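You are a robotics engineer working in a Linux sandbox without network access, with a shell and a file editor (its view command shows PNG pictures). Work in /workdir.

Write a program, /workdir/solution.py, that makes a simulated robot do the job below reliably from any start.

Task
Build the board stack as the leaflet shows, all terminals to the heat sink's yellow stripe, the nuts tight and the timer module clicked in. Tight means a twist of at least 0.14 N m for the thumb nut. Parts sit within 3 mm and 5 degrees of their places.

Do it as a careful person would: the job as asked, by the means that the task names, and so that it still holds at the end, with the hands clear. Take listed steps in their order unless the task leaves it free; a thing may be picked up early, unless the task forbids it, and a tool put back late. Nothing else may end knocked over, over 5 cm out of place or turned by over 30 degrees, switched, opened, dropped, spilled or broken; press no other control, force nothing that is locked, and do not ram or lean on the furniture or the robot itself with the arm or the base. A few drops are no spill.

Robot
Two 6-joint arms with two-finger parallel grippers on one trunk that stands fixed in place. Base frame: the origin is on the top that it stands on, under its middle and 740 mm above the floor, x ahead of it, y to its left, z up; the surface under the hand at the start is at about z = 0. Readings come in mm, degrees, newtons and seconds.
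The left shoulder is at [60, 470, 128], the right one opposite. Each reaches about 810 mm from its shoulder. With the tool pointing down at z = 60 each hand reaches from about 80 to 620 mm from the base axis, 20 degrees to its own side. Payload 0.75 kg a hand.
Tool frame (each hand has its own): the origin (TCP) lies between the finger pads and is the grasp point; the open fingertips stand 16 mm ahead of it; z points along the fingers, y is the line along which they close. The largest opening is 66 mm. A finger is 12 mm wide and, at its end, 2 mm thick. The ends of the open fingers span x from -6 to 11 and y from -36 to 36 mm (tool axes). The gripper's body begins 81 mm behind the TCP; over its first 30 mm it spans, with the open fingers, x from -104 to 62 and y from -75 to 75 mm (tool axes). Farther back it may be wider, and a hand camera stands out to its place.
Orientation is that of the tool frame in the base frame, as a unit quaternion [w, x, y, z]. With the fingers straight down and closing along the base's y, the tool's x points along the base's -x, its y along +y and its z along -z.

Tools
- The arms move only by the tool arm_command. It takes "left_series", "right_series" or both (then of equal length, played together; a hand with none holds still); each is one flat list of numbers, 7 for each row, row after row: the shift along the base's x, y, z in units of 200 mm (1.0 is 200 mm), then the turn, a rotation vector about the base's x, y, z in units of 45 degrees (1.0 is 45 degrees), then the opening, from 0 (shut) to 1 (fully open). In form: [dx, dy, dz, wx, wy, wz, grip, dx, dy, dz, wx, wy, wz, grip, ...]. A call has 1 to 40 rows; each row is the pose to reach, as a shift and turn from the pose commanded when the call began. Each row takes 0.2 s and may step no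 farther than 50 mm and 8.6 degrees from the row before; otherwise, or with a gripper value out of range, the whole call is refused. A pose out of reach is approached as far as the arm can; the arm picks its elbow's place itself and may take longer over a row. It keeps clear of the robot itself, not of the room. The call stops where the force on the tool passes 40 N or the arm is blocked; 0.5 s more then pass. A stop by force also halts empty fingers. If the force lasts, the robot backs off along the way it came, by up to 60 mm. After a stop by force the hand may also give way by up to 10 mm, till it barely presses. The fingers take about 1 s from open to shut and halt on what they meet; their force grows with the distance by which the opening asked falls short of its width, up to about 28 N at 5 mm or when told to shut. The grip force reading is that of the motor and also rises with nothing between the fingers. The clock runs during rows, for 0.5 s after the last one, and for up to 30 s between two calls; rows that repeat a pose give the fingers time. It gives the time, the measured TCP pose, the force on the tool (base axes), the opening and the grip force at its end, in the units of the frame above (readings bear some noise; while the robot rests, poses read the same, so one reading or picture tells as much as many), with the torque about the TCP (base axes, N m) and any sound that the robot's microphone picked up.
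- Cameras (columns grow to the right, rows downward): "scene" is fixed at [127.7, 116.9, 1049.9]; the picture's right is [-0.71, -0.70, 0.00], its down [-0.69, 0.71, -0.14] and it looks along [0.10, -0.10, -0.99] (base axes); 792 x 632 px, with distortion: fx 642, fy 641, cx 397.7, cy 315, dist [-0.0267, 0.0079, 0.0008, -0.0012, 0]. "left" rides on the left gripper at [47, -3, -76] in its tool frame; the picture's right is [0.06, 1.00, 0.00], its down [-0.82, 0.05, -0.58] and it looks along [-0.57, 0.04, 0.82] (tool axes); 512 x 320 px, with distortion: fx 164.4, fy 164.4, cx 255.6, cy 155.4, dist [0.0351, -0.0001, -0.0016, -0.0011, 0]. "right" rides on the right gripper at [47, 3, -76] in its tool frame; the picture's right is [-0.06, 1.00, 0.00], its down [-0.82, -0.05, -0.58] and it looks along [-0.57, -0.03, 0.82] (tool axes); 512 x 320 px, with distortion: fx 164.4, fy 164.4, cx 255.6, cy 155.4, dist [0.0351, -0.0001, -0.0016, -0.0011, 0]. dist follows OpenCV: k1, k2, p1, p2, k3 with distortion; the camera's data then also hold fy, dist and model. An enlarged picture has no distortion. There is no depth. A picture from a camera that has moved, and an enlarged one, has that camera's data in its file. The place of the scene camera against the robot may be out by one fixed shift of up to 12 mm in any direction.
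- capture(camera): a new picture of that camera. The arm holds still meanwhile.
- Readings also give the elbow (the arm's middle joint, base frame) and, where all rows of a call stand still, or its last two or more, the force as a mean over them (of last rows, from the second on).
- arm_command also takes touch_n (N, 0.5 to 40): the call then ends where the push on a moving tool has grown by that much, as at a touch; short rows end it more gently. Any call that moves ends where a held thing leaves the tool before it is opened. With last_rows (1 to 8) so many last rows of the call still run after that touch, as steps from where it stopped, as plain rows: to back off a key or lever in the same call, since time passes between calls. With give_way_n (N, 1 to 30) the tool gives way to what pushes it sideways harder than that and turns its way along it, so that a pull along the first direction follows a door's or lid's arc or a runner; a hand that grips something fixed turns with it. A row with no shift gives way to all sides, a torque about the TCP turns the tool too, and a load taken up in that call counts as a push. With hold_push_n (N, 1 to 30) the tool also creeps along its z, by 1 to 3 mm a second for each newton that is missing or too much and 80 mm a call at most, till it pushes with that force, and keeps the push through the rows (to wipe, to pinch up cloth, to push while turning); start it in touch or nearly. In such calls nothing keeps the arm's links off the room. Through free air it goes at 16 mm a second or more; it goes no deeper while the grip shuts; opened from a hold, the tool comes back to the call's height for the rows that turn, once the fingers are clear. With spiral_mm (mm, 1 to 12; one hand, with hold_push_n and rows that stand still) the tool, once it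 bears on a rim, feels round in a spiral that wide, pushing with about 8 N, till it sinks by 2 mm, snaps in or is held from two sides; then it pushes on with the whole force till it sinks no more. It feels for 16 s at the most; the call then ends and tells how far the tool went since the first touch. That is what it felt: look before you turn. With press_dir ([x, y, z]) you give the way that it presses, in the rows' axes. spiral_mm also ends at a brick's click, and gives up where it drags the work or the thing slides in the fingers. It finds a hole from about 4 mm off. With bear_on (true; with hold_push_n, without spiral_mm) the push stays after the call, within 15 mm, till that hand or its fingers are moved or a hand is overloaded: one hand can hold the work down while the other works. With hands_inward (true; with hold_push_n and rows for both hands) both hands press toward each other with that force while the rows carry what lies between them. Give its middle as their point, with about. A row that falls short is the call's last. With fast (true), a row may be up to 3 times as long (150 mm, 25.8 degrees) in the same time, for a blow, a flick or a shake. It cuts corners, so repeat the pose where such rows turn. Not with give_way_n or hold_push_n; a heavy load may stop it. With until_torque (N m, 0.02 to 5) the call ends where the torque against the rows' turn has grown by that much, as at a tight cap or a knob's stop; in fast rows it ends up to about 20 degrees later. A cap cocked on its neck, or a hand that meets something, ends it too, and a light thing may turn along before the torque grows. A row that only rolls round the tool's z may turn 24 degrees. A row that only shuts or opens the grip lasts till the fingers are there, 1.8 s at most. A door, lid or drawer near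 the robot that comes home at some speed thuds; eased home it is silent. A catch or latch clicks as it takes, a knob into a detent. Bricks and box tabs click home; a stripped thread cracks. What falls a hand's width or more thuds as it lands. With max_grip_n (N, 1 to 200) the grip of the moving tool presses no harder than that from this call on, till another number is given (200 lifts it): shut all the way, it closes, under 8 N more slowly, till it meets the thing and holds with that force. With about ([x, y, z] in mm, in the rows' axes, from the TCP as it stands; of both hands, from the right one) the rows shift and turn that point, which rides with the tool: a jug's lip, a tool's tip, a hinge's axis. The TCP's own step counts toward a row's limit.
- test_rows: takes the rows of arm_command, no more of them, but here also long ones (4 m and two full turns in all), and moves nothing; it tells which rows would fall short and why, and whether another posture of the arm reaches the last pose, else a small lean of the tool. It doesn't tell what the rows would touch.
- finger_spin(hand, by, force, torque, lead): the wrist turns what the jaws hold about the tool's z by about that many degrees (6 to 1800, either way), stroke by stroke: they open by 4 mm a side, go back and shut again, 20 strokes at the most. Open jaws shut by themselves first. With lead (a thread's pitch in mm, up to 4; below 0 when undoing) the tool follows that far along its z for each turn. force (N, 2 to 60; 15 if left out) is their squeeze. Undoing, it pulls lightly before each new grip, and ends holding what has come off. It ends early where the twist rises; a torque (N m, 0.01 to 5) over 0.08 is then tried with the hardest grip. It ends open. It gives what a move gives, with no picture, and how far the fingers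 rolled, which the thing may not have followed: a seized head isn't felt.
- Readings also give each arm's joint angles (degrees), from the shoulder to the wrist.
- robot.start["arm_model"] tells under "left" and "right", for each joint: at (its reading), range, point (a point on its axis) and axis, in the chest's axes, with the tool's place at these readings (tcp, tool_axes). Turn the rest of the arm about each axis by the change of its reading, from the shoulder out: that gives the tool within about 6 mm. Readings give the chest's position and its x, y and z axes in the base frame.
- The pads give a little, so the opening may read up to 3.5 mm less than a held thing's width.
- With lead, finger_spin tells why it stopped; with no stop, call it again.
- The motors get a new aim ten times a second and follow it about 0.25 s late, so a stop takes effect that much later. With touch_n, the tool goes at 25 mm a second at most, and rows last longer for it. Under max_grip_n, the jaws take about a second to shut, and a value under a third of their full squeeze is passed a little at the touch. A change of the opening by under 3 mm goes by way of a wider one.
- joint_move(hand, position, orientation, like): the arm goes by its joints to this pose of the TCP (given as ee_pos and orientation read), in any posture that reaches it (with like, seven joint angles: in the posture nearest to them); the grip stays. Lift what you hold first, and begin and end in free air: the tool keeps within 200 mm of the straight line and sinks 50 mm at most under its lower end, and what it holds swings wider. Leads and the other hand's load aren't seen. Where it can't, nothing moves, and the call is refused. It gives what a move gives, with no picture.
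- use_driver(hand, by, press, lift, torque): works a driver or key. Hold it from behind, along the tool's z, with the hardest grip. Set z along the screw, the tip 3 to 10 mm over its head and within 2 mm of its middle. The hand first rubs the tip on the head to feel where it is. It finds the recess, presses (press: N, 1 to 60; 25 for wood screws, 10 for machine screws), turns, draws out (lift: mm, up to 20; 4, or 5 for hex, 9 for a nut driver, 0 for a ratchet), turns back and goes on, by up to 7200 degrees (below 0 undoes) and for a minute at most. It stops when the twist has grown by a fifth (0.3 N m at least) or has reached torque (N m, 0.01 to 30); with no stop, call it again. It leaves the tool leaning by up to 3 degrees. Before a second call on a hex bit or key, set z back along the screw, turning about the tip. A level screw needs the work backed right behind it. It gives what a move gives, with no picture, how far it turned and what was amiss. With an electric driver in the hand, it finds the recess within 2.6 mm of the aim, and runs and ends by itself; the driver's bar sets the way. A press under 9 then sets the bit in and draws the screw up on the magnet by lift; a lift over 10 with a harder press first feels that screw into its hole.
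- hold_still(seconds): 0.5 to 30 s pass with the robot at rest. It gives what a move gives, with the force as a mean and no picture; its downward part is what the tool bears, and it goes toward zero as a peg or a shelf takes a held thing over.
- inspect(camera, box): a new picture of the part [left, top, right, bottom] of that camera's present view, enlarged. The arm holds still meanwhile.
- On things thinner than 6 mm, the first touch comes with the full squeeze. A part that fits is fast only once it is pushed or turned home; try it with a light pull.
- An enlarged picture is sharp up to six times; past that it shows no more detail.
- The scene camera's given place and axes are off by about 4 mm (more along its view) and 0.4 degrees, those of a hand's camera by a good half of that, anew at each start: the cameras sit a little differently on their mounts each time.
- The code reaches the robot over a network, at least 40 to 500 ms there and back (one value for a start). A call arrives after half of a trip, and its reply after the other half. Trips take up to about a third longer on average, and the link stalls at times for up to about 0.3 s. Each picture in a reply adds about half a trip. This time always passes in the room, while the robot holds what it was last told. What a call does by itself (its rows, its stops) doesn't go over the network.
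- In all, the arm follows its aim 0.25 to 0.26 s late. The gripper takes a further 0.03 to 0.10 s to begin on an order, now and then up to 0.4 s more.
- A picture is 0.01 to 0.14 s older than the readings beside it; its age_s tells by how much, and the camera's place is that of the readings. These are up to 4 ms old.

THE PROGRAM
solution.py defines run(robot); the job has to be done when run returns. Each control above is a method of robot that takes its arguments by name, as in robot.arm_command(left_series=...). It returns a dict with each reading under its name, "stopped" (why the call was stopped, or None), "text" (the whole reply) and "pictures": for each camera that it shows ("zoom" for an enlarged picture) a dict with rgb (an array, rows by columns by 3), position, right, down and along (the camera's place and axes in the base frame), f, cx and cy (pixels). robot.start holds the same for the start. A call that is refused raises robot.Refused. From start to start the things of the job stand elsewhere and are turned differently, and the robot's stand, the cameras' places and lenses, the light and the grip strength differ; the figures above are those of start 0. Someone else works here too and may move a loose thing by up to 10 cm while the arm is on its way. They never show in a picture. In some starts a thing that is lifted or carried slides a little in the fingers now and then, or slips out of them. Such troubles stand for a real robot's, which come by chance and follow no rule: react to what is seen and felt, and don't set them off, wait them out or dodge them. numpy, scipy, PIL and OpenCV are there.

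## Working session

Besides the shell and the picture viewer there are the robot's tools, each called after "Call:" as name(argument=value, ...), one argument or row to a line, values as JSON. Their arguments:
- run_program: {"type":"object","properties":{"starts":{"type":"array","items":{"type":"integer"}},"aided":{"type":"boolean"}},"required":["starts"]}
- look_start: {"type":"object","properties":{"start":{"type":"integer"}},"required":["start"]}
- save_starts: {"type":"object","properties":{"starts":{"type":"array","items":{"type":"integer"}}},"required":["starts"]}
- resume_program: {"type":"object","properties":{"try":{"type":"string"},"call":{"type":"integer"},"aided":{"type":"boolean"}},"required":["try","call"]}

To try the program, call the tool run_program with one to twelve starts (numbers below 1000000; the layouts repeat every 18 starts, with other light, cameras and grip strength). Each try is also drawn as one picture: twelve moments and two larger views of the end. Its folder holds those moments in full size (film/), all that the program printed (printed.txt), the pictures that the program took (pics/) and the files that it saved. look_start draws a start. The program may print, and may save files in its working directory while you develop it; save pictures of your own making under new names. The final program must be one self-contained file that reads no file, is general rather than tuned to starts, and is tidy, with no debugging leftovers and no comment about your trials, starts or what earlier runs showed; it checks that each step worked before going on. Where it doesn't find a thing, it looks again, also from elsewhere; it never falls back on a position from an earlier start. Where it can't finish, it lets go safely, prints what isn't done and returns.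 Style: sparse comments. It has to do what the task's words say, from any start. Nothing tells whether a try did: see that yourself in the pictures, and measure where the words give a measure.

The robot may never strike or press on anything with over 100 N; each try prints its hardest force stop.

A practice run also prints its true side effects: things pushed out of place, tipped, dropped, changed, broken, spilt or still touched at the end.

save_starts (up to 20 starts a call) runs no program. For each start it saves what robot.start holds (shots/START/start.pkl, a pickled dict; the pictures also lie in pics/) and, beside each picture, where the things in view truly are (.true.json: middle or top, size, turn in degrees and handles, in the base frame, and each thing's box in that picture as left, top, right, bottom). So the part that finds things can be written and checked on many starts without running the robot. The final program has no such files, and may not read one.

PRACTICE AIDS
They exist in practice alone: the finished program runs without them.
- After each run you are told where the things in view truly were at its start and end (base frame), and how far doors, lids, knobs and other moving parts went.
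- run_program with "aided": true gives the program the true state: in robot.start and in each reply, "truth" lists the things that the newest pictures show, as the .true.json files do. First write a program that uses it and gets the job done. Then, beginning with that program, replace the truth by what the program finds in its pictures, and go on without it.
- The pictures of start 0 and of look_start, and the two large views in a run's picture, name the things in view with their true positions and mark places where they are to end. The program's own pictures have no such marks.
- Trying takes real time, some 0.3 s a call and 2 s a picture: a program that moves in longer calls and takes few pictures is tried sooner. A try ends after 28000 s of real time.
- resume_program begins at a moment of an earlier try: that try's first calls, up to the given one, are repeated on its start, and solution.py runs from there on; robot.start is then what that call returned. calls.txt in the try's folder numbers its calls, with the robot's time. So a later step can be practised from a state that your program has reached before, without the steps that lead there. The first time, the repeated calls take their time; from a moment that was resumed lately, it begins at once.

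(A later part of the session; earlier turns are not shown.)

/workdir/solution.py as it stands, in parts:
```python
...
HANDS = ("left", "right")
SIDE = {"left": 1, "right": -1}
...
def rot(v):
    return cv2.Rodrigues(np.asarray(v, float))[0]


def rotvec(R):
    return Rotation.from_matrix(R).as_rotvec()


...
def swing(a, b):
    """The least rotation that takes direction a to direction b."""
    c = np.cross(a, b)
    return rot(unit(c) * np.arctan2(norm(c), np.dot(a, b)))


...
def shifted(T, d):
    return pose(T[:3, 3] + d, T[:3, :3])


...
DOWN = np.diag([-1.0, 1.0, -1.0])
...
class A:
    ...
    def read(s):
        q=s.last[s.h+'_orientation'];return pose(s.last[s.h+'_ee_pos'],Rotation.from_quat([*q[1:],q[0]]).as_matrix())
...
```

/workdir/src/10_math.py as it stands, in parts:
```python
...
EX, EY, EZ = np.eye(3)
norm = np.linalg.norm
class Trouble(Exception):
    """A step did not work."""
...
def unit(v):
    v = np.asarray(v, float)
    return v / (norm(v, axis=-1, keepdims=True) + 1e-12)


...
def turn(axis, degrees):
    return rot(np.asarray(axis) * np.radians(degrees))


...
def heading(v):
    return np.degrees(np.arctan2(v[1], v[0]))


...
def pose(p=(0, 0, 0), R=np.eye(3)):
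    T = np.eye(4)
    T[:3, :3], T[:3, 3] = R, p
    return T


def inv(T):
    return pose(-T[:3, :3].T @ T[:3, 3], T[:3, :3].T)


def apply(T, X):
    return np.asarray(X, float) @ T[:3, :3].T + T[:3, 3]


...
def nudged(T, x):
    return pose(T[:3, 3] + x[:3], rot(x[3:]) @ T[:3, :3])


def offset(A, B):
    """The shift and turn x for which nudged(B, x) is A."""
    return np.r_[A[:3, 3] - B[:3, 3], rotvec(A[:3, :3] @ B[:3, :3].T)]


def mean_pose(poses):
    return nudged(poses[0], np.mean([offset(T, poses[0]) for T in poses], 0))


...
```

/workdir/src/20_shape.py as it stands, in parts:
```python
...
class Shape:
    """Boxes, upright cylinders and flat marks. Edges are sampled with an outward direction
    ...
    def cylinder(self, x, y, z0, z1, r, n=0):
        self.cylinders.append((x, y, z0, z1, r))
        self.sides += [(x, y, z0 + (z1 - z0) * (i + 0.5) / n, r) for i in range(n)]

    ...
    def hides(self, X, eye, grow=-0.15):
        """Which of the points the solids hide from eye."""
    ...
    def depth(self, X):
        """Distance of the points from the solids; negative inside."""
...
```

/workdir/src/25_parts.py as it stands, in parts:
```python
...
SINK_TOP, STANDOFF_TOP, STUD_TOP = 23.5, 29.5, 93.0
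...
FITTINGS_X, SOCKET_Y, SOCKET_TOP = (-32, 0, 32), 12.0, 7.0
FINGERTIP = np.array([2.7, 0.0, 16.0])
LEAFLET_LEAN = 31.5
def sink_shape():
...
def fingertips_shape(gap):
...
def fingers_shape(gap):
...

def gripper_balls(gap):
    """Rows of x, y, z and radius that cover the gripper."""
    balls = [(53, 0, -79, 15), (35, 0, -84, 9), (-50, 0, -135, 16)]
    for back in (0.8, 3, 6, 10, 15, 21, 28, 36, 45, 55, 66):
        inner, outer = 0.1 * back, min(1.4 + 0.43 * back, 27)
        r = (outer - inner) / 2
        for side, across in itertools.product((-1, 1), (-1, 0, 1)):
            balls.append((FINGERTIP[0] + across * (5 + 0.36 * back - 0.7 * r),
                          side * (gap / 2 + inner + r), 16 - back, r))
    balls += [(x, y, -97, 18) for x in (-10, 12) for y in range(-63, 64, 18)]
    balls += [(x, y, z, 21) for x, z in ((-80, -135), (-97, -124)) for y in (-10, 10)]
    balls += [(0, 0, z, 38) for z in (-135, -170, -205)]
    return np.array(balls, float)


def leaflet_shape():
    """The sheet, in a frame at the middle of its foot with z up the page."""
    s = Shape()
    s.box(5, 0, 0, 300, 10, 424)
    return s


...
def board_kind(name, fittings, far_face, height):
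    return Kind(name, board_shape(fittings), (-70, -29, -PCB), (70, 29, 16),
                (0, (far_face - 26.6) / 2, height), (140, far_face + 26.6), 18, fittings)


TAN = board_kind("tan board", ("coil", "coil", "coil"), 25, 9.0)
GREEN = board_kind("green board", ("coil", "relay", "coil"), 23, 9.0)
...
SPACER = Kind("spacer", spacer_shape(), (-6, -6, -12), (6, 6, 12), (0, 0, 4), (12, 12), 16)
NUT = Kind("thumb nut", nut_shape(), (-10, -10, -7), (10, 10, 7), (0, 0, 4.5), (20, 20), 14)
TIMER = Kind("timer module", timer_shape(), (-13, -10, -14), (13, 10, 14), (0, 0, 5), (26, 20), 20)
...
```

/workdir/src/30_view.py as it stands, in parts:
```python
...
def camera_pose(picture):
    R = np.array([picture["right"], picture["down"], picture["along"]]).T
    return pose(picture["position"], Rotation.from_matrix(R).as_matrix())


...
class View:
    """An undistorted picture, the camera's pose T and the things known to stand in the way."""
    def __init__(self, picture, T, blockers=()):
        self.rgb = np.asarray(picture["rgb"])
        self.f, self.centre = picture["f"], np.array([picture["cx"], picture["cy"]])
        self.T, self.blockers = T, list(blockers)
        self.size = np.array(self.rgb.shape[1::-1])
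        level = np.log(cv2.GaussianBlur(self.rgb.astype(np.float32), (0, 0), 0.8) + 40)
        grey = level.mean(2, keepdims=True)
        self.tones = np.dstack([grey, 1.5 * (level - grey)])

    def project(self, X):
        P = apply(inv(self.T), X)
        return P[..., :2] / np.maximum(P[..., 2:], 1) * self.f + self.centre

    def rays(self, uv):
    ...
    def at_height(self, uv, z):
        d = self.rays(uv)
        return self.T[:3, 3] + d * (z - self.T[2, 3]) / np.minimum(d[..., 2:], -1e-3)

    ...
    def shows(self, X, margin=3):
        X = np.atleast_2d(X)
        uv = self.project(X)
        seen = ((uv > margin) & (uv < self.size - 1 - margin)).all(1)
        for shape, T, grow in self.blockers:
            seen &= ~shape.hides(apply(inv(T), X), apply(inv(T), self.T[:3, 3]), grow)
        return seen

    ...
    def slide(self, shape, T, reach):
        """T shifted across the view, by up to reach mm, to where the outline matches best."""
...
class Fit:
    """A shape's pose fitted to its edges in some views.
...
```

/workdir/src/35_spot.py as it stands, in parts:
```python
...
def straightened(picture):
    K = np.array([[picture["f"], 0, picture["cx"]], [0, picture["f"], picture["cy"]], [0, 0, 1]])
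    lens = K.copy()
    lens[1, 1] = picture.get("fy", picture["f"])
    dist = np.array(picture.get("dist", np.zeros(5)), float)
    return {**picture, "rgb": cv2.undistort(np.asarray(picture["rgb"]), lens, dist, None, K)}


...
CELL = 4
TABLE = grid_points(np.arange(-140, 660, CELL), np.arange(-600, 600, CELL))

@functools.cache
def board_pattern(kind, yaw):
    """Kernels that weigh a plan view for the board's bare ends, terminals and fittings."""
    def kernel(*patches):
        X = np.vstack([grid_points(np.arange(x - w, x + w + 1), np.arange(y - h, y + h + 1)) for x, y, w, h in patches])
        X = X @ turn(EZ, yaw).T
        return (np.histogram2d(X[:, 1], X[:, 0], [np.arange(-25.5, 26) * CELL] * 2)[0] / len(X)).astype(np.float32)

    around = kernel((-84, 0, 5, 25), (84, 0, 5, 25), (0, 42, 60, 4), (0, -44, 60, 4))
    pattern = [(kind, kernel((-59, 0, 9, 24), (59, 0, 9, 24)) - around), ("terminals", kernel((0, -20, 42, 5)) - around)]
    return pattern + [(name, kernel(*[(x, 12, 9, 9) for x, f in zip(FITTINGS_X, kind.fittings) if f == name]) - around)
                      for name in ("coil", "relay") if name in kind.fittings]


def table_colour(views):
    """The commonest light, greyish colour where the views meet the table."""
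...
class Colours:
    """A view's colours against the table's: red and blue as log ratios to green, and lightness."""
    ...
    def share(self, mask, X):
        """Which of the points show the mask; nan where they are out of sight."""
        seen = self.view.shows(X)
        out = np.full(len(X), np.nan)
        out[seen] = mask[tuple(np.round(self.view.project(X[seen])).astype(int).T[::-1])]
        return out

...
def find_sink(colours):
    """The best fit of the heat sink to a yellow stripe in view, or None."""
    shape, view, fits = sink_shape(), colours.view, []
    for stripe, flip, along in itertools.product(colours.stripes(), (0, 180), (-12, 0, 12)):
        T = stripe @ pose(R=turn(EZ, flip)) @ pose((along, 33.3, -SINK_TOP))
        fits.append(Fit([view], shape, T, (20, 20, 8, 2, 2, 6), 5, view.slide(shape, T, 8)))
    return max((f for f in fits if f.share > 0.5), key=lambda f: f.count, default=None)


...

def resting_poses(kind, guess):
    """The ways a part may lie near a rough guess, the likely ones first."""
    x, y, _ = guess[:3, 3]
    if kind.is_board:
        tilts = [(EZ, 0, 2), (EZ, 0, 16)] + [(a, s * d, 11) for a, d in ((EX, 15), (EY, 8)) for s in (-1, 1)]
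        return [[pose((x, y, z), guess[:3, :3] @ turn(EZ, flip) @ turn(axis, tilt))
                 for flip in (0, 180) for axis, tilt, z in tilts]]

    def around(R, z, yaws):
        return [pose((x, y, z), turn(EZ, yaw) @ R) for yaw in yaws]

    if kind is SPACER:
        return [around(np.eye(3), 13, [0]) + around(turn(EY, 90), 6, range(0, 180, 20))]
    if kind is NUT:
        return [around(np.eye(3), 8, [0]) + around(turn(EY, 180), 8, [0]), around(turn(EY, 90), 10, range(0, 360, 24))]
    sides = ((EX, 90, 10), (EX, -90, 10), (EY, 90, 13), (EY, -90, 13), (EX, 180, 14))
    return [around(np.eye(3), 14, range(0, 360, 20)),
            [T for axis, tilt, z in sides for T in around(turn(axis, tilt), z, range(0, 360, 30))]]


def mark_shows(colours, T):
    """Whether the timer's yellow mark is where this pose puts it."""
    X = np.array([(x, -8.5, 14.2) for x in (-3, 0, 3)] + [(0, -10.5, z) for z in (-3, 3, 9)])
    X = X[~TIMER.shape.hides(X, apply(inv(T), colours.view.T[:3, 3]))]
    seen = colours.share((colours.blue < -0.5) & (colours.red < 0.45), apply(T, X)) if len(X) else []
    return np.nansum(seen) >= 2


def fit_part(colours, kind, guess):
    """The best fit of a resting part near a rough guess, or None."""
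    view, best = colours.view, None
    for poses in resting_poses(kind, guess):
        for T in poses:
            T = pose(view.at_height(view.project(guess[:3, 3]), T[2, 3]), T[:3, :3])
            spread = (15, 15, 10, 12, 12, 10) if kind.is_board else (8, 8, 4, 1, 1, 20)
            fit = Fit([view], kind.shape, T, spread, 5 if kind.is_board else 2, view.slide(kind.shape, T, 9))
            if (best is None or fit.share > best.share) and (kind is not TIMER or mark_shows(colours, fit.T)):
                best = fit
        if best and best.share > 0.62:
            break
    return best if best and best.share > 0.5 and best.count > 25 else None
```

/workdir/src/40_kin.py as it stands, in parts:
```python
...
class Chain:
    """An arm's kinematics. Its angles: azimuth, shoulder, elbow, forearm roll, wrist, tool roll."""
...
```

```bash
cd /workdir; python3 - <<'E'
p='/workdir/src/35_spot.py';s=open(p).read()
a=s.index('def resting_poses')
s=s[:a]+'''def resting_poses(kind, guess):
    """Groups of ways that a part may lie at a rough guess, the likely ones first."""
    def around(R, z, yaws):
        return [pose((*guess[:2, 3], z), turn(EZ, yaw) @ R) for yaw in yaws]

    if kind.is_board:
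        tilts = [(EZ, 0, 2), (EZ, 0, 16)] + [(a, s * d, 11) for a, d in ((EX, 17), (EY, 8), (EX + EY, 8), (EX - EY, 8))
                                             for s in (-1, 1)]
        return [[T for axis, tilt, z in tilts for T in around(turn(axis, tilt), z, [heading(guess[:3, 0]) + yaw])]
                for yaw in (0, 7, -7, 180)]
    if kind is SPACER:
        return [around(np.eye(3), 14, [0]), around(turn(EY, 90), 6, range(0, 180, 20))]
    if kind is NUT:
        return [around(np.eye(3), 9, [0]) + around(turn(EY, 180), 9, [0]), around(turn(EY, 90), 10, range(0, 360, 24))]
    sides = ((EX, 90, 10), (EX, -90, 10), (EY, 90, 13), (EY, -90, 13), (EX, 180, 14))
    return [around(np.eye(3), 14, range(0, 360, 20)),
            [T for axis, tilt, z in sides for T in around(turn(axis, tilt), z, range(0, 360, 30))]]


def mark_shows(colours, T):
    """Whether the timer's yellow mark is where this pose puts it."""
    X = np.array([(x, -8.5, 14.2) for x in (-3, 0, 3)] + [(0, -10.5, z) for z in (-3, 3, 9)])
    X = X[~TIMER.shape.hides(X, apply(inv(T), colours.view.T[:3, 3]))]
    seen = colours.share((colours.blue < -0.5) & (colours.red < 0.45), apply(T, X)) if len(X) else []
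    return np.nansum(seen) >= 2


def fit_part(colours, kind, guess):
    """The best fit of a resting part near a rough guess, or None."""
    view, best = colours.view, None
    spread, reach = ((15, 15, 10, 12, 12, 10), 5) if kind.is_board else ((8, 8, 4, 1, 1, 20), 2)
    for poses in resting_poses(kind, guess):
        for T in poses:
            T = pose(view.at_height(view.project(guess[:3, 3]), T[2, 3]), T[:3, :3])
            fit = Fit([view], kind.shape, T, spread, reach, view.slide(kind.shape, T, 9))
            if fit.share > 0.4:
                fit = Fit([view], kind.shape, T, spread, reach / 2, fit.T)
            if (best is None or fit.share > best.share) and (kind is not TIMER or mark_shows(colours, fit.T)):
                best = fit
        if best and best.share > 0.78:
            break
    return best if best and best.share > 0.55 and best.count > 25 else None


'''
open(p,'w').write(s)
E
cat > src/45_arm.py <<'E'
class Calibration:
    """Where the tool truly is at given joint readings: an offset at each joint, one at the
    arm's stand and one at the tool, learnt from sightings of the heat sink."""

    SPREAD = np.r_[np.radians([1, 1.5, 1.5, 2, 2, 2]), 12, 12, 3, np.radians([1, 1, 0.5]), 2, 2, 2, np.radians([1, 1, 1])]
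    NOISE = np.r_[[0.3] * 3, np.radians([0.1] * 3)]

    def __init__(self, chain):
        self.chain, self.x, self.sightings = chain, np.zeros(18), []
        self.stand, self.tip = self.ends(self.x)

    def ends(self, x):
        return nudged(pose(self.chain.shoulder), x[6:12]) @ pose(-self.chain.shoulder), nudged(pose(), x[12:])

    def tool(self, q, x=None):
        stand, tip = (self.stand, self.tip) if x is None else self.ends(x)
        return stand @ self.chain.tool(q + (self.x if x is None else x)[:6]) @ tip

    def angles(self, T):
        return self.chain.angles(inv(self.stand) @ T @ inv(self.tip)) - self.x[:6]

    def learn(self, q, fit, sink):
        believed = self.tool(q)
        lever = np.eye(6)
        lever[:3, 3:] = np.cross(np.eye(3), believed[:3, 3] - fit.T[:3, 3]).T
        weight = np.linalg.inv(lever @ np.linalg.solve(fit.info, lever.T) + np.diag(self.NOISE ** 2))
        slope = np.array([offset(self.tool(q, self.x + d), believed) for d in np.diag(self.SPREAD) / 100]).T * 100
        self.sightings.append((q, sink @ inv(fit.T) @ believed, slope, weight))
        for step in range(3):
            A, b = np.eye(18), -self.x / self.SPREAD
            for at, T, J, W in self.sightings:
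                miss = offset(T, self.tool(at))
                W = W / (1 + miss @ W @ miss / 40 * (step > 0))
                A, b = A + J.T @ W @ J, b + J.T @ W @ miss
            self.x = self.x + np.linalg.solve(A, b) * self.SPREAD
            self.stand, self.tip = self.ends(self.x)


class Arm:
    """One arm with its camera. Poses are true ones; the joints' sag and friction are allowed for."""

    FRICTION = np.radians([0.22, 1.2, 0.6, 0.25, 0.35, 0.3])
    SAG = np.radians([0, 0.4, 0.4, 0, 0, 0])
    SHAKE = np.outer(np.linspace(1.8, 0.7, 6) * (-1) ** np.arange(1, 7), FRICTION * [1, 1, -1, 1, 1, 1])

    def __init__(self, robot, hand):
        self.robot, self.hand = robot, hand
        self.chain = Chain(robot.start, hand)
        self.model = Calibration(self.chain)
        self.note(robot.start)
        self.sent = self.chain.tool(self.q)
        self.stated_mount = self.mount = inv(self.sent) @ camera_pose(robot.start["pictures"][hand])
        self.lens = straightened(robot.start["pictures"][hand])
        self.opening, self.held, self.table = FULL_OPENING, None, None

    @property
    def T(self):
        return self.model.tool(self.q)

    def note(self, reply):
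        w, x, y, z = reply[self.hand + "_orientation"]
        self.q = self.chain.angles(pose(reply[self.hand + "_ee_pos"], Rotation.from_quat([x, y, z, w]).as_matrix()))
        self.gap, self.reply = reply[self.hand + "_finger_gap"], reply

    def strain(self, T):
        """How awkward the pose is for the arm; infinite out of reach."""
        q = self.model.angles(T)
        room = np.degrees(np.minimum(q - self.chain.limits[:, 0], self.chain.limits[:, 1] - q))
        _, _, elbow, twist, wrist, _ = np.degrees(q)
        if room.min() < 4 or room[5] < 12 or elbow < 22 or wrist < 15 or abs(twist) > 100:
            return np.inf
        return (max(58 - elbow, 0) / 12) ** 2 + (max(40 - wrist, 0) / 12) ** 2 + (twist / 70) ** 2

    def play(self, qs, opening=None, **options):
        """Sends the joint angles as rows; tells why the call stopped, if it did."""
        openings = np.broadcast_to(self.opening if opening is None else opening, len(qs))
        rows, last = [], np.zeros(6)
        for q, gap in zip(qs, openings):
            x = offset(self.chain.tool(q - self.SAG), self.sent)
            if norm(x[3:] - last[3:]) > np.pi:
                x[3:] -= 2 * np.pi * unit(x[3:])
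            parts = max(norm(x[:3] - last[:3]) / 49, norm(x[3:] - last[3:]) / 0.148) / (3 if options.get("fast") else 1)
            rows += [np.r_[row, gap] for row in np.linspace(last, x, int(parts) + 2)[1:]]
            last = x
        return self.send(rows, **options)

    def send(self, rows, **options):
        series = np.array(rows) / [*[200] * 3, *[np.pi / 4] * 3, FULL_OPENING]
        self.note(self.robot.arm_command(**{self.hand + "_series": series.ravel().tolist()}, **options))
        self.opening = rows[-1][6]
        self.sent = nudged(self.sent, rows[-1][:6])
        if self.reply["stopped"] or "hold_push_n" in options:
            self.anchor(self.chain.angles(self.sent) + self.SAG, 1)
        return self.reply["stopped"]

    def anchor(self, expected, trust):
        """Corrects the pose believed to be commanded, as the joints rest off the expected angles."""
        self.sent = self.chain.tool(self.chain.angles(self.sent) + trust * (self.q - expected))

    def leading(self, qs):
        """The angles moved ahead, each joint's way, by the play that friction gives it."""
        steps = np.diff([self.q, *qs], axis=0)
        lead, out = np.zeros(6), []
        for q, step in zip(qs, steps):
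            lead = np.clip(lead + step / np.radians(0.06), -1, 1)
            out.append(q + lead * self.FRICTION)
        return out

    def line(self, goal, step):
        x = offset(goal, self.T)
        n = int(max(norm(x[:3]), 200 * norm(x[3:])) / step) + 1
        return [self.model.angles(nudged(self.T, x * k)) for k in np.linspace(0, 1, min(n, 30) + 1)[1:]]

    def glide(self, goal, step=15, opening=None, **options):
        """Goes straight to goal, by step mm a row."""
        return self.play(self.leading(self.line(goal, step)), opening, **options)

    def settle(self, goal, within, tries=3, opening=None):
        """Shakes the friction out of the joints till the tool rests at goal; tells how far off it is."""
        q = self.model.angles(goal)
        for _ in range(tries):
            if self.play([*self.line(goal, 30)[:-1], *(q + self.SHAKE), q, q], opening):
                raise Trouble("the arm was stopped: " + self.reply["stopped"])
            self.anchor(q, 0.8)
            miss = norm(offset(self.T, goal)[:3] * (1, 1, 0.4))
            if miss < within:
                break
        return miss

    def grip(self, opening):
        self.send([np.r_[np.zeros(6), opening]])

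    def blockers(self):
        hidden = [(fingers_shape(self.gap), self.T, 0.3)]
        return hidden + ([(self.held.kind.shape, self.T @ self.held.T, 2)] if self.held else [])

    def look(self, points, blockers=()):
        """An enlarged view that takes in the points."""
        uv = View.pixels(self.lens, self.T @ self.mount, points)
        size = np.array(self.lens["rgb"].shape[1::-1])
        low, high = np.clip(uv.min(0), 0, size), np.clip(uv.max(0), 0, size)
        span = size * np.clip(((high - low) / size).max(), 1 / 6, 1)
        corner = np.clip((low + high - span) / 2, 0, size - span)
        reply = self.robot.inspect(camera=self.hand, box=[int(v) for v in (*corner, *(corner + span))])
        picture = reply["pictures"]["zoom"]
        self.q = self.chain.angles(camera_pose(picture) @ inv(self.stated_mount))
        return View(picture, self.T @ self.mount, [*self.blockers(), *blockers])

    def find_fingers(self):
        """Corrects the camera's place on the hand by where it sees the fingertips."""
        shape = fingertips_shape(self.gap)
        view = self.look(apply(self.T, around(FINGERTIP, (12, self.gap / 2 + 16, 8))))
        view.blockers = []
        fit = Fit([view], shape, self.T, (4, 4, 3, 0.02, 0.02, 0.02), 2, view.slide(shape, self.T, 7), self.T[:3, :3])
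        if fit.share > 0.6:
            self.mount = inv(fit.T) @ view.T
        return fit.share > 0.6


E
python3 - <<'E'
p='/workdir/src/30_view.py';s=open(p).read()
s=s.replace('''    def project(self, X):
        P = apply(inv(self.T), X)
        return P[..., :2] / np.maximum(P[..., 2:], 1) * self.f + self.centre
''','''    @staticmethod
    def pixels(picture, T, X):
        P = apply(inv(T), X)
        return P[..., :2] / np.maximum(P[..., 2:], 1) * picture["f"] + (picture["cx"], picture["cy"])

    def project(self, X):
        return self.pixels(self.picture, self.T, X)
''').replace('''        self.rgb = np.asarray(picture["rgb"])
''','''        self.picture, self.rgb = picture, np.asarray(picture["rgb"])
''')
open(p,'w').write(s)
p='/workdir/src/10_math.py';s=open(p).read()
s=s.replace('''def mean_pose(poses):
    return nudged(poses[0], np.mean([offset(T, poses[0]) for T in poses], 0))
''','''def around(p, reach):
    """The corners of a box that reaches so far from p."""
    return np.asarray(p) + np.array(list(itertools.product((-1, 1), repeat=3))) * reach
''')
open(p,'w').write(s)
p='/workdir/src/35_spot.py';s=open(p).read()
a=s.index('def resting_poses');b=s.index('def mark_shows')
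s=s[:a]+s[a:b].replace('around(','turned(')+s[b:]
s=s.replace('    around = kernel','    rim = kernel').replace('- around)','- rim)')
open(p,'w').write(s)
p='/workdir/src/25_parts.py';s=open(p).read()
s=s.replace('FINGERTIP = np.array([2.7, 0.0, 16.0])','FINGERTIP, FULL_OPENING = np.array([2.7, 0.0, 16.0]), 66.0');open(p,'w').write(s)
E
cat > tmp/fg2.py <<'E'
import sys; sys.path.insert(0,'/workdir/dev')
from tools import *
from base import q2R
L=pickle.load(open('/workdir/runs/004_start2/log.pkl','rb'));st=L[0][2];last=st;ims=[]
for e in L:
    if 't' in e[2]: last=e[2]
    if e[0]=='inspect': print(e[1],last[e[1]['camera']+'_finger_gap'] if e[1]['camera']!='scene' else '',round(e[2]['pictures']['zoom']['f']))
E
python3 tmp/fg2.py; cat tmp/fg.py
```

```text
{'camera': 'left', 'box': [128, 20, 384, 180]} 65.8 336
{'camera': 'left', 'box': [213, 100, 298, 153]} 0.0 993
{'camera': 'left', 'box': [213, 100, 298, 153]} 20.1 993
{'camera': 'left', 'box': [192, 60, 320, 140]} 20.1 661
import sys; sys.path.insert(0,'/workdir/dev')
from tools import *
from base import q2R
# heat sink again, with the plate's two outlines
VT,TS,info,par=pickle.load(open('/workdir/tmp/hs.pkl','rb'));LL={d:pickle.load(open(f'/workdir/runs/{d}/log.pkl','rb')) for d in('005_start2','005_start20','004_start2')}
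def build(p):
    s=Shape()
    s.box(0,0,p['z0'],p['zp'],p['pl'],p['pw']); s.rect(0,0,p['zp'],p['pl'],p['pw'],24,14,-1,True); s.rect(0,0,p['z0'],p['pl'],p['pw'],24,14,-1)
    s.box(0,0,p['zp'],p['zt'],p['l'],p['w']); s.rect(0,0,p['zt'],p['l'],p['w'],24,12,1)
    s.rect(0,p['sy'],p['zt'],p['sl'],p['sw'],16,3)
    for a in(-1,1):
        for b in(-1,1):
            x,y=a*p['px'],b*p['py']
            s.cylinder(x,y,p['zt'],p['zt']+7,5.5)
            s.cylinder(x,y,p['zt']+7,91,p['r'],12)
    return s
par.update(z0=-2,zp=2)
V=[View(p,camera_pose(p)) for p in(LL[i[0]][i[1]][2]['pictures']['zoom'] for i in info)]
par,TS=bundle(V,TS,build,par,['z0','zp','pl','pw','l','w','sy','sl','sw','py','r'],iters=8,reach=(4,3,2.5))
pickle.dump((VT,TS,info,par),open('/workdir/tmp/hs2.pkl','wb'))
L=LL['004_start2'];e=[(i,e) for i,e in enumerate(L) if e[0]=='inspect'][2];r=L[e[0]-1][2];p=e[1][2]['pictures']['zoom']
T=pose(r['left_ee_pos'],q2R(r['left_orientation']));M=inv(T)@camera_pose(p);print(r['left_finger_gap'],M[:3,3])
for m in(M,M@pose([3,-1.4,-1.7])):
    v=View(p,m);d=v.rays([[125,127],[127,218],[327,138],[318,228]]);print(m[:3,3]+d*(16-m[2,3])/d[:,2:])
```

```bash
cd /workdir; cat > src/50_world.py <<'E'
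# ---------------------------------------------------------------- the workplace

class World:
    """What is known of the table: the fixed things, the stack so far and the loose parts."""

    def __init__(self, sink, shoulders):
        self.sink, self.stack, self.leaflet = sink, Shape(), None
        self.stands = Shape()
        self.stands.cylinder(0, 0, 0, 75, 57)
        self.stands.cylinder(-10, 0, 75, 600, 45)
        for x, y, _ in shoulders:
            self.stands.cylinder(x, y, 0, 22, 100)
            self.stands.cylinder(x, y, 22, 200, 66)
        self.parts, self.mistakes = [], []
        self.bare = np.zeros(len(TABLE), bool)

    def fixed(self):
        """Shapes with their poses and the distance to keep from them."""
        return [(SINK, self.sink, 2), (self.stack, self.sink, 2), (LEAFLET, self.leaflet, 14), (self.stands, pose(), 10)]

    def possible(self, view, X):
        """Whether something seen at these points can be a loose part."""
        hidden = [shape.hides(apply(inv(T), X), apply(inv(T), view.T[:3, 3]), 0) for shape, T, _ in self.fixed()]
        return ~np.any(hidden, 0) & ((X[:, :2] > TABLE[0, :2]) & (X[:, :2] < TABLE[-1, :2])).all(1)

    def take_in(self, colours):
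        """Brings the loose parts up to date with a view; gives those that it shows."""
        view, shown = colours.view, []
        bare = colours.share(colours.bare, TABLE)
        self.bare = np.where(np.isnan(bare), self.bare, bare == 1)
        for new in colours.parts(lambda X: self.possible(view, X)):
            same = [p for p in self.parts if p.kind is new.kind and p not in shown]
            apart = [norm(view.at_height(view.project(new.p), p.p[2]) - p.p) for p in same]
            if same and min(apart) < (45 if new.kind.is_board else 18):
                old = same[np.argmin(apart)]
                if not old.fitted or min(apart) > (16 if new.kind.is_board else 6):
                    old.T, old.fitted = new.T, False
                new = old
            else:
                self.parts.append(new)
            shown.append(new)
        return shown

    def doubt(self, part):
        wrong = sum(kind is part.kind and norm((p - part.p)[:2]) < 15 for kind, p in self.mistakes)
        return 8 * part.failures + (0 if part.fitted else 1 + 20 * wrong)

    def gaps(self, balls, but=None):
        """How far the balls are from each thing nearby, with the distance wanted."""
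        near = [p for p in self.parts if p is not but
                and (norm(balls[:, :3] - p.p, axis=1) - balls[:, 3]).min() < p.kind.radius + 20]
        things = self.fixed() + [(p.kind.shape, p.T, 5) for p in near]
        gaps = [((shape.depth(apply(inv(T), balls[:, :3])) - balls[:, 3]).min(), wanted) for shape, T, wanted in things]
        bulky = balls[:, 3] > 8
        return np.array(gaps + [((balls[bulky, 2] - balls[bulky, 3]).min(), 22)])

    def crowding(self, T, gap, but=None):
        """A cost for the gripper being near other things."""
        balls = gripper_balls(round(gap))
        have, wanted = self.gaps(np.c_[apply(T, balls[:, :3]), balls[:, 3]], but).T
        return (6 * np.clip(1 - have / wanted, 0, 1) ** 2 + 6 * np.maximum(-have, 0)).sum()

    def route(self, arm, goal, opening):
        """Joint angles along an arc to goal that keeps clear of everything known."""
        balls = gripper_balls(round(max(arm.gap, opening)))
        if arm.held:
            balls = np.vstack([balls, np.c_[apply(arm.held.T, arm.held.kind.hull), np.zeros(len(arm.held.kind.hull))]])

        def room(T):
            X = apply(T, balls[:, :3])
            return min(self.gaps(np.c_[X, balls[:, 3]])[:, 0].min(), X[:, 2].min() - 30)

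        start, q = arm.T, arm.model.angles(goal)
        distance = norm(goal[:3, 3] - start[:3, 3])
        length = max(distance, 230 * np.abs(q - arm.q).max())
        s = np.linspace(0, 1, int(length / 22) + 4)
        turns = [arm.model.tool(arm.q + k * (q - arm.q))[:3, :3] for k in s]
        needed = np.minimum(22, np.minimum(room(start) + 0.3 * distance * s, room(goal) + 0.3 * distance * (1 - s)) - 2)
        line = start[:3, 3] + np.outer(s, goal[:3, 3] - start[:3, 3])
        inward = unit((arm.chain.shoulder - line) * (1, 1, 0))
        best = -np.inf, None
        for rise, pull in sorted(itertools.product((0, 30, 60, 100, 150), (0, 40, 100, 180, -70)), key=norm):
            X = line + (rise * EZ + pull * inward) * np.sqrt(4 * s * (1 - s))[:, None]
            path = [pose(p, R) for p, R in zip(X, turns)]
            qs = np.array([arm.model.angles(T) for T in path])
            if np.abs(np.diff(qs, axis=0)).max() > 0.8 or qs[1:, 2].min() < 0.3 or qs[:, 2].max() > arm.chain.limits[2, 1]:
                continue
            spare = min(room(T) - least for T, least in zip(path, needed))
            if spare > best[0]:
                best = spare, qs
            if spare >= 0:
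                break
        if best[0] < -14:
            raise Trouble("there is no free way for the arm")
        return best[1]

    def free_spots(self, reach):
        """Places on the table with nothing within reach mm."""
        columns = len(np.unique(TABLE[:, 0]))
        bare = cv2.medianBlur(self.bare.reshape(-1, columns).astype(np.uint8), 3)
        clear = cv2.distanceTransform(np.pad(bare, 1), cv2.DIST_L2, 3)[1:-1, 1:-1] * CELL > reach
        X = TABLE.reshape(-1, columns, 3)[::4, ::4][clear[::4, ::4]]
        for shape, T in [f[:2] for f in self.fixed()] + [(p.kind.shape, p.T) for p in self.parts]:
            X = X[shape.depth(apply(inv(T), X)) > reach]
        return X[X[:, 0] > 20]


def grasp(kind, T, spin, lean):
    """The tool's pose on a part at T: spun about the part's axis, leaning about the line of closing."""
    R = T[:3, :3] @ turn(EZ, spin) @ turn(EY, lean) @ DOWN
    pads = np.array([0 if kind is NUT and lean == 0 else 1.5, 0, FINGERTIP[2] - 5])
    point = kind.grip * (1, 1, np.cos(np.radians(lean))) if kind is SPACER else kind.grip
    tool = pose(apply(T, point) - R @ pads, R)
    floor = apply(T, kind.hull)[:, 2].min() + 2
    return shifted(tool, EZ * max(floor - apply(tool, around(FINGERTIP, (5, 0, 0)))[:, 2].min(), 0))


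def equivalent_poses(kind, T):
    """The poses that a part at T cannot be told from; a round part lying down gets a level y axis."""
    if kind.is_round and abs(T[2, 2]) < 0.8:
        y = unit(np.cross(EZ, T[:3, 2]))
        T = pose(T[:3, 3], np.c_[np.cross(y, T[:3, 2]), y, T[:3, 2]])
    return [T, T @ pose(R=turn(EY, 180))] if kind is SPACER else [T]


class Move:
    """A way to take a part to a goal: the arm, the tool's pose at the pick and the part's pose at the goal."""

    def __init__(self, cost=np.inf, arm=None, pick=None, goal=None, width=0):
        self.cost, self.arm, self.pick, self.goal, self.width = cost, arm, pick, goal, width


class Planner:
    LEANS = (0, 10, -10, 20, -20, 30, -30, 45, -45, 55, -55, 65, -65, 135, -135, 125, -125)

    def __init__(self, world, arms):
        self.world, self.arms = world, arms

    def holds(self, arm, kind, T, lean, rise, but=None):
        """For each spin with which the arm can hold a part at T and lift it by rise: cost, spin, tool pose."""
        found = []
        for spin in kind.spins:
            tool = grasp(kind, T, spin, lean)
            if tool[2, 2] < -0.4 and abs(tool[2, 1]) < (0.2 if kind.is_round else 0.5):
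                high = shifted(tool, rise * EZ)
                found.append((max(arm.strain(tool), arm.strain(high)), spin, tool, high))
        gap = min(kind.widths[1] + kind.room, FULL_OPENING)
        return [(cost + self.world.crowding(tool, gap, but) + self.world.crowding(high, gap, but) / 2, spin, tool)
                for cost, spin, tool, high in found if cost < np.inf]

    def direct(self, part, goal, rise, leans, clutter=lambda tool, gap: 0):
        """The best way to bring the part to goal in one grasp."""
        kind, best = part.kind, Move()
        for lean, arm in itertools.product(leans, self.arms):
            base = (min(abs(lean), 180 - abs(lean)) / 22) ** 2
            if base >= best.cost:
                continue
            picks = [hold for T in equivalent_poses(kind, part.T) for hold in self.holds(arm, kind, T, lean, 45, part)]
            puts = self.holds(arm, kind, goal, lean, rise, part) if picks else []
            rolls = [arm.model.angles(tool)[5] for _, _, tool in puts]
            for first, spin, pick in picks:
                width, roll = kind.width(turn(EZ, spin)[:, 1]), arm.model.angles(pick)[5]
                first += base + clutter(pick, width + kind.room) + 0.4 * abs(roll - arm.q[5])
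                for (second, end_spin, _), end_roll in zip(puts, rolls):
                    cost = first + second + 0.2 * abs(end_roll - roll)
                    if cost < best.cost and (kind.is_round or spin == end_spin):
                        best = Move(cost, arm, pick, grasp(kind, goal, end_spin, lean), width)
        return best


E
cat > src/60_job.py <<'E'
# ---------------------------------------------------------------- the job

class Job:
    def __init__(self, robot):
        self.robot = robot
        self.arms = [Arm(robot, hand) for hand in HANDS]
        self.world = self.planner = self.busy = None

    # ------------------------------------------------------------ getting about

    def move(self, arm, goal, opening=None):
        opening = arm.opening if opening is None else opening
        qs = self.world.route(arm, goal, opening)
        steps = [offset(arm.chain.tool(a), arm.chain.tool(b)) for a, b in zip(qs[1:], qs)]
        s = np.cumsum([0] + [max(norm(x[:3]), 260 * norm(x[3:]), 0.01) for x in steps])
        at = s[-1] * (1 - np.cos(np.linspace(0, np.pi, int(s[-1] / (45 if arm.held else 60)) + 4)[1:])) / 2
        rows = arm.leading(np.array([np.interp(at, s, q) for q in qs.T]).T)
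        if arm.play(rows, opening, fast=True):
            raise Trouble("the arm was stopped: " + arm.reply["stopped"])
        arm.anchor(qs[-1], 0.3)

    def park(self, arm):
        self.move(arm, self.lookout(arm, 250, 12, 210))

    def travel(self, arm, goal, opening=None):
        """Moves the arm to goal, with the other one out of its way."""
        if self.busy not in (None, arm):
            self.park(self.busy)
        self.busy = arm
        self.move(arm, goal, opening)

    @staticmethod
    def lookout(arm, radius, inward, z, roll=0, lean=0):
        """A tool pose at radius from the shoulder, swung from straight ahead towards the middle."""
        R = turn(EZ, -SIDE[arm.hand] * inward)
        return pose(arm.chain.shoulder * (1, 1, 0) + R @ (radius, 0, z), R @ turn(EY, -lean) @ turn(EZ, roll) @ DOWN)

    # ------------------------------------------------------------ looking

    def scene_colours(self, picture):
        view = View(picture, camera_pose(picture))
        return Colours(view, table_colour([view]))

    def prepare(self):
        pictures = {name: straightened(picture) for name, picture in self.robot.start["pictures"].items()}
        seen = [self.scene_colours(pictures["scene"])]
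        for arm in self.arms:
            view = View(pictures[arm.hand], arm.T @ arm.mount, arm.blockers())
            arm.table = table_colour([view])
            seen.append(Colours(view, arm.table))
        fit = next(filter(None, map(find_sink, seen)), None)
        if not fit:
            raise Trouble("the heat sink was not found")
        sink = pose((*fit.T[:2, 3], 0), turn(EZ, heading(fit.T[:3, 0])))
        self.world = World(sink, [arm.chain.shoulder for arm in self.arms])
        self.world.leaflet = pose(sink[:3, 3] + 120 * EX, turn(EY, LEAFLET_LEAN))
        self.planner = Planner(self.world, self.arms)
        self.busy = self.arms[1]
        for arm in self.arms:
            arm.find_fingers()
            self.calibrate(arm)

    def sight_sink(self, arm, doubt):
        """Looks at the heat sink, which may seem doubt mm off, and learns from it where the hand is."""
        world = self.world
        view = arm.look(apply(world.sink, np.vstack([around((0, 0, 0), (100 + doubt, 55 + doubt, 0)),
                                                     around((0, 0, STUD_TOP), (66 + doubt, 25 + doubt, 0))])),
                        [(world.stack, world.sink, 1.5)])
        spread = [doubt] * 3 + [doubt / 6] * 3
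        fit = Fit([view], SINK, world.sink, spread, 1 + doubt / 6, view.slide(SINK, world.sink, doubt))
        fit = Fit([view], SINK, world.sink, np.multiply(spread, 5), 1 + doubt / 20, fit.T)
        if fit.share < 0.65 and doubt > 10:
            fit = find_sink(Colours(view, arm.table)) or fit
        if fit.share > 0.55 and fit.count > 60:
            arm.model.learn(arm.q, fit, world.sink)
            return True
        return False

    def calibrate(self, arm):
        side, centre, sightings = SIDE[arm.hand], self.world.sink[:3, 3], 0
        for eye, roll in (((-40, 90, 300), 0), ((-50, 30, 250), -100), ((-20, 60, 270), 70), ((-60, 270, 330), 0)):
            eye = centre + np.multiply(eye, (1, side, 1))
            R = turn(EZ, side * roll + heading(centre - arm.chain.shoulder) * (roll != 0)) @ DOWN
            R = rot(0.7 * rotvec(swing(R @ unit((-0.15, 0, 1)), unit(centre - eye)))) @ R
            T = pose(eye - R @ arm.mount[:3, 3], R)
            for _ in range(20):
                if arm.strain(T) > 3:
                    T = shifted(T, 12 * unit((arm.chain.shoulder - T[:3, 3]) * (1, 1, 0)))
            self.travel(arm, T)
            arm.note(self.robot.hold_still(seconds=0.5))
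            sightings += self.sight_sink(arm, (30, 20, 12, 12)[sightings])
        if sightings < 2:
            raise Trouble("the heat sink was not made out from the hand")


E
python3 - <<'E'
p='/workdir/src/25_parts.py';s=open(p).read()
s=s.replace('def gripper_balls(gap):','@functools.cache\ndef gripper_balls(gap):')
s=s.replace('TAN = board_kind(','SINK, LEAFLET = sink_shape(), leaflet_shape()\nTAN = board_kind(');open(p,'w').write(s)
p='/workdir/src/35_spot.py';s=open(p).read()
s=s.replace("shape, view, fits = sink_shape(), colours.view, []","view, fits = colours.view, []").replace("fits.append(Fit([view], shape, T, (20, 20, 8, 2, 2, 6), 5, view.slide(shape, T, 8)))","fits.append(Fit([view], SINK, T, (20, 20, 8, 2, 2, 6), 5, view.slide(SINK, T, 8)))");open(p,'w').write(s)
E
cat > dev/hooks.py <<'E'

# ================================================================ DEV ONLY
import pickle, time, os
np.set_printoptions(precision=2, suppress=True, linewidth=220)
LOG = []
CLOCK = [0.0]
LINES = []
def say(*a):
    LINES.append(f"{CLOCK[0]:6.1f} c{len(LOG)-1} " + " ".join(f"{x:.2f}" if isinstance(x, float) else str(x) for x in a))
def deg(x): return np.r_[x[:3], np.degrees(x[3:])]
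class Spy:
    def __init__(s, robot):
        s.robot, s.start, s.Refused = robot, robot.start, robot.Refused
        LOG.append(('start', {}, robot.start))
    def __getattr__(s, name):
        def call(**k):
            r = getattr(s.robot, name)(**k)
            LOG.append((name, k, r))
            if 't' in r: CLOCK[0] = r['t']
            if r.get('stopped'): say('STOPPED', name, r['stopped'])
            for l in r['text'].split('\n'):
                if l.startswith(('sound', 'heard')): say('SOUND', l)
            return r
        return call
VIEWS = []
def wrap_method(cls, name, after):
    if not hasattr(cls, name): return
    old = getattr(cls, name)
    def new(self, *a, **k):
        r = old(self, *a, **k)
        after(self, r, *a, **k)
        return r
    setattr(cls, name, new)
def _looked(arm, view, *a, **k):
    view.call = len(LOG) - 1
    VIEWS.append(dict(call=view.call, hand=arm.hand, T=view.T, tool=arm.T, gap=arm.gap, table=arm.table, held=arm.held and (arm.held.kind.name, arm.held.T.copy()), q=arm.q))
wrap_method(Arm, 'look', _looked)
wrap_method(Calibration, 'learn', lambda m, r, q, fit, sink: say('sink', fit.share, fit.count, 'off', deg(offset(fit.T, sink)), 'res', deg(offset(m.sightings[-1][1], m.tool(q)))))
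wrap_method(Arm, 'find_fingers', lambda a, r: say('fingers', a.hand, r, a.mount[:3, 3] - a.stated_mount[:3, 3]))
wrap_method(Arm, 'settle', lambda a, r, goal, *x, **k: say('  settle', deg(offset(a.T, goal)), 'elbow', int(np.degrees(a.q[2]))))
wrap_method(Arm, 'glide', lambda a, r, goal, *x, **k: say('  glide', deg(offset(a.T, goal)), 'F', a.reply[a.hand + '_ft_force'], 'gap', a.gap))
wrap_method(Job, 'move', lambda j, r, arm, goal, *x, **k: say('  move', arm.hand, goal[:3, 3].round(), deg(offset(arm.T, goal))))
def finish(job):
    state = dict(arms=[(a.model.x, a.model.sightings, a.mount, a.table) for a in job.arms], sink=job.world and job.world.sink, leaflet=job.world and job.world.leaflet)
    pickle.dump((LOG, VIEWS, state), open('log.pkl', 'wb'))
    open('say.txt', 'w').write('\n'.join(LINES) + '\n')
E
cat > dev/exp1.py <<'E'
def run(robot):
    job = Job(Spy(robot))
    try:
        job.prepare()
        for arm in job.arms:
            say(arm.hand, np.degrees(arm.model.x[:6]), deg(arm.model.x[6:12]), deg(arm.model.x[12:]))
            job.park(arm)
            for g in (66, 24):
                arm.grip(g); arm.note(job.robot.hold_still(seconds=0.5))
                arm.look(apply(arm.T, around(FINGERTIP, (12, arm.gap / 2 + 16, 8))))
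        job.robot.capture(camera='scene')
    finally:
        finish(job)
E
cat > build.sh <<'E'
#!/bin/bash
cd /workdir; cat src/[0-8]*.py "$@" > solution.py; python3 -m py_compile solution.py
E
chmod +x build.sh; ./build.sh dev/hooks.py dev/exp1.py
```

```text
(no output)
```

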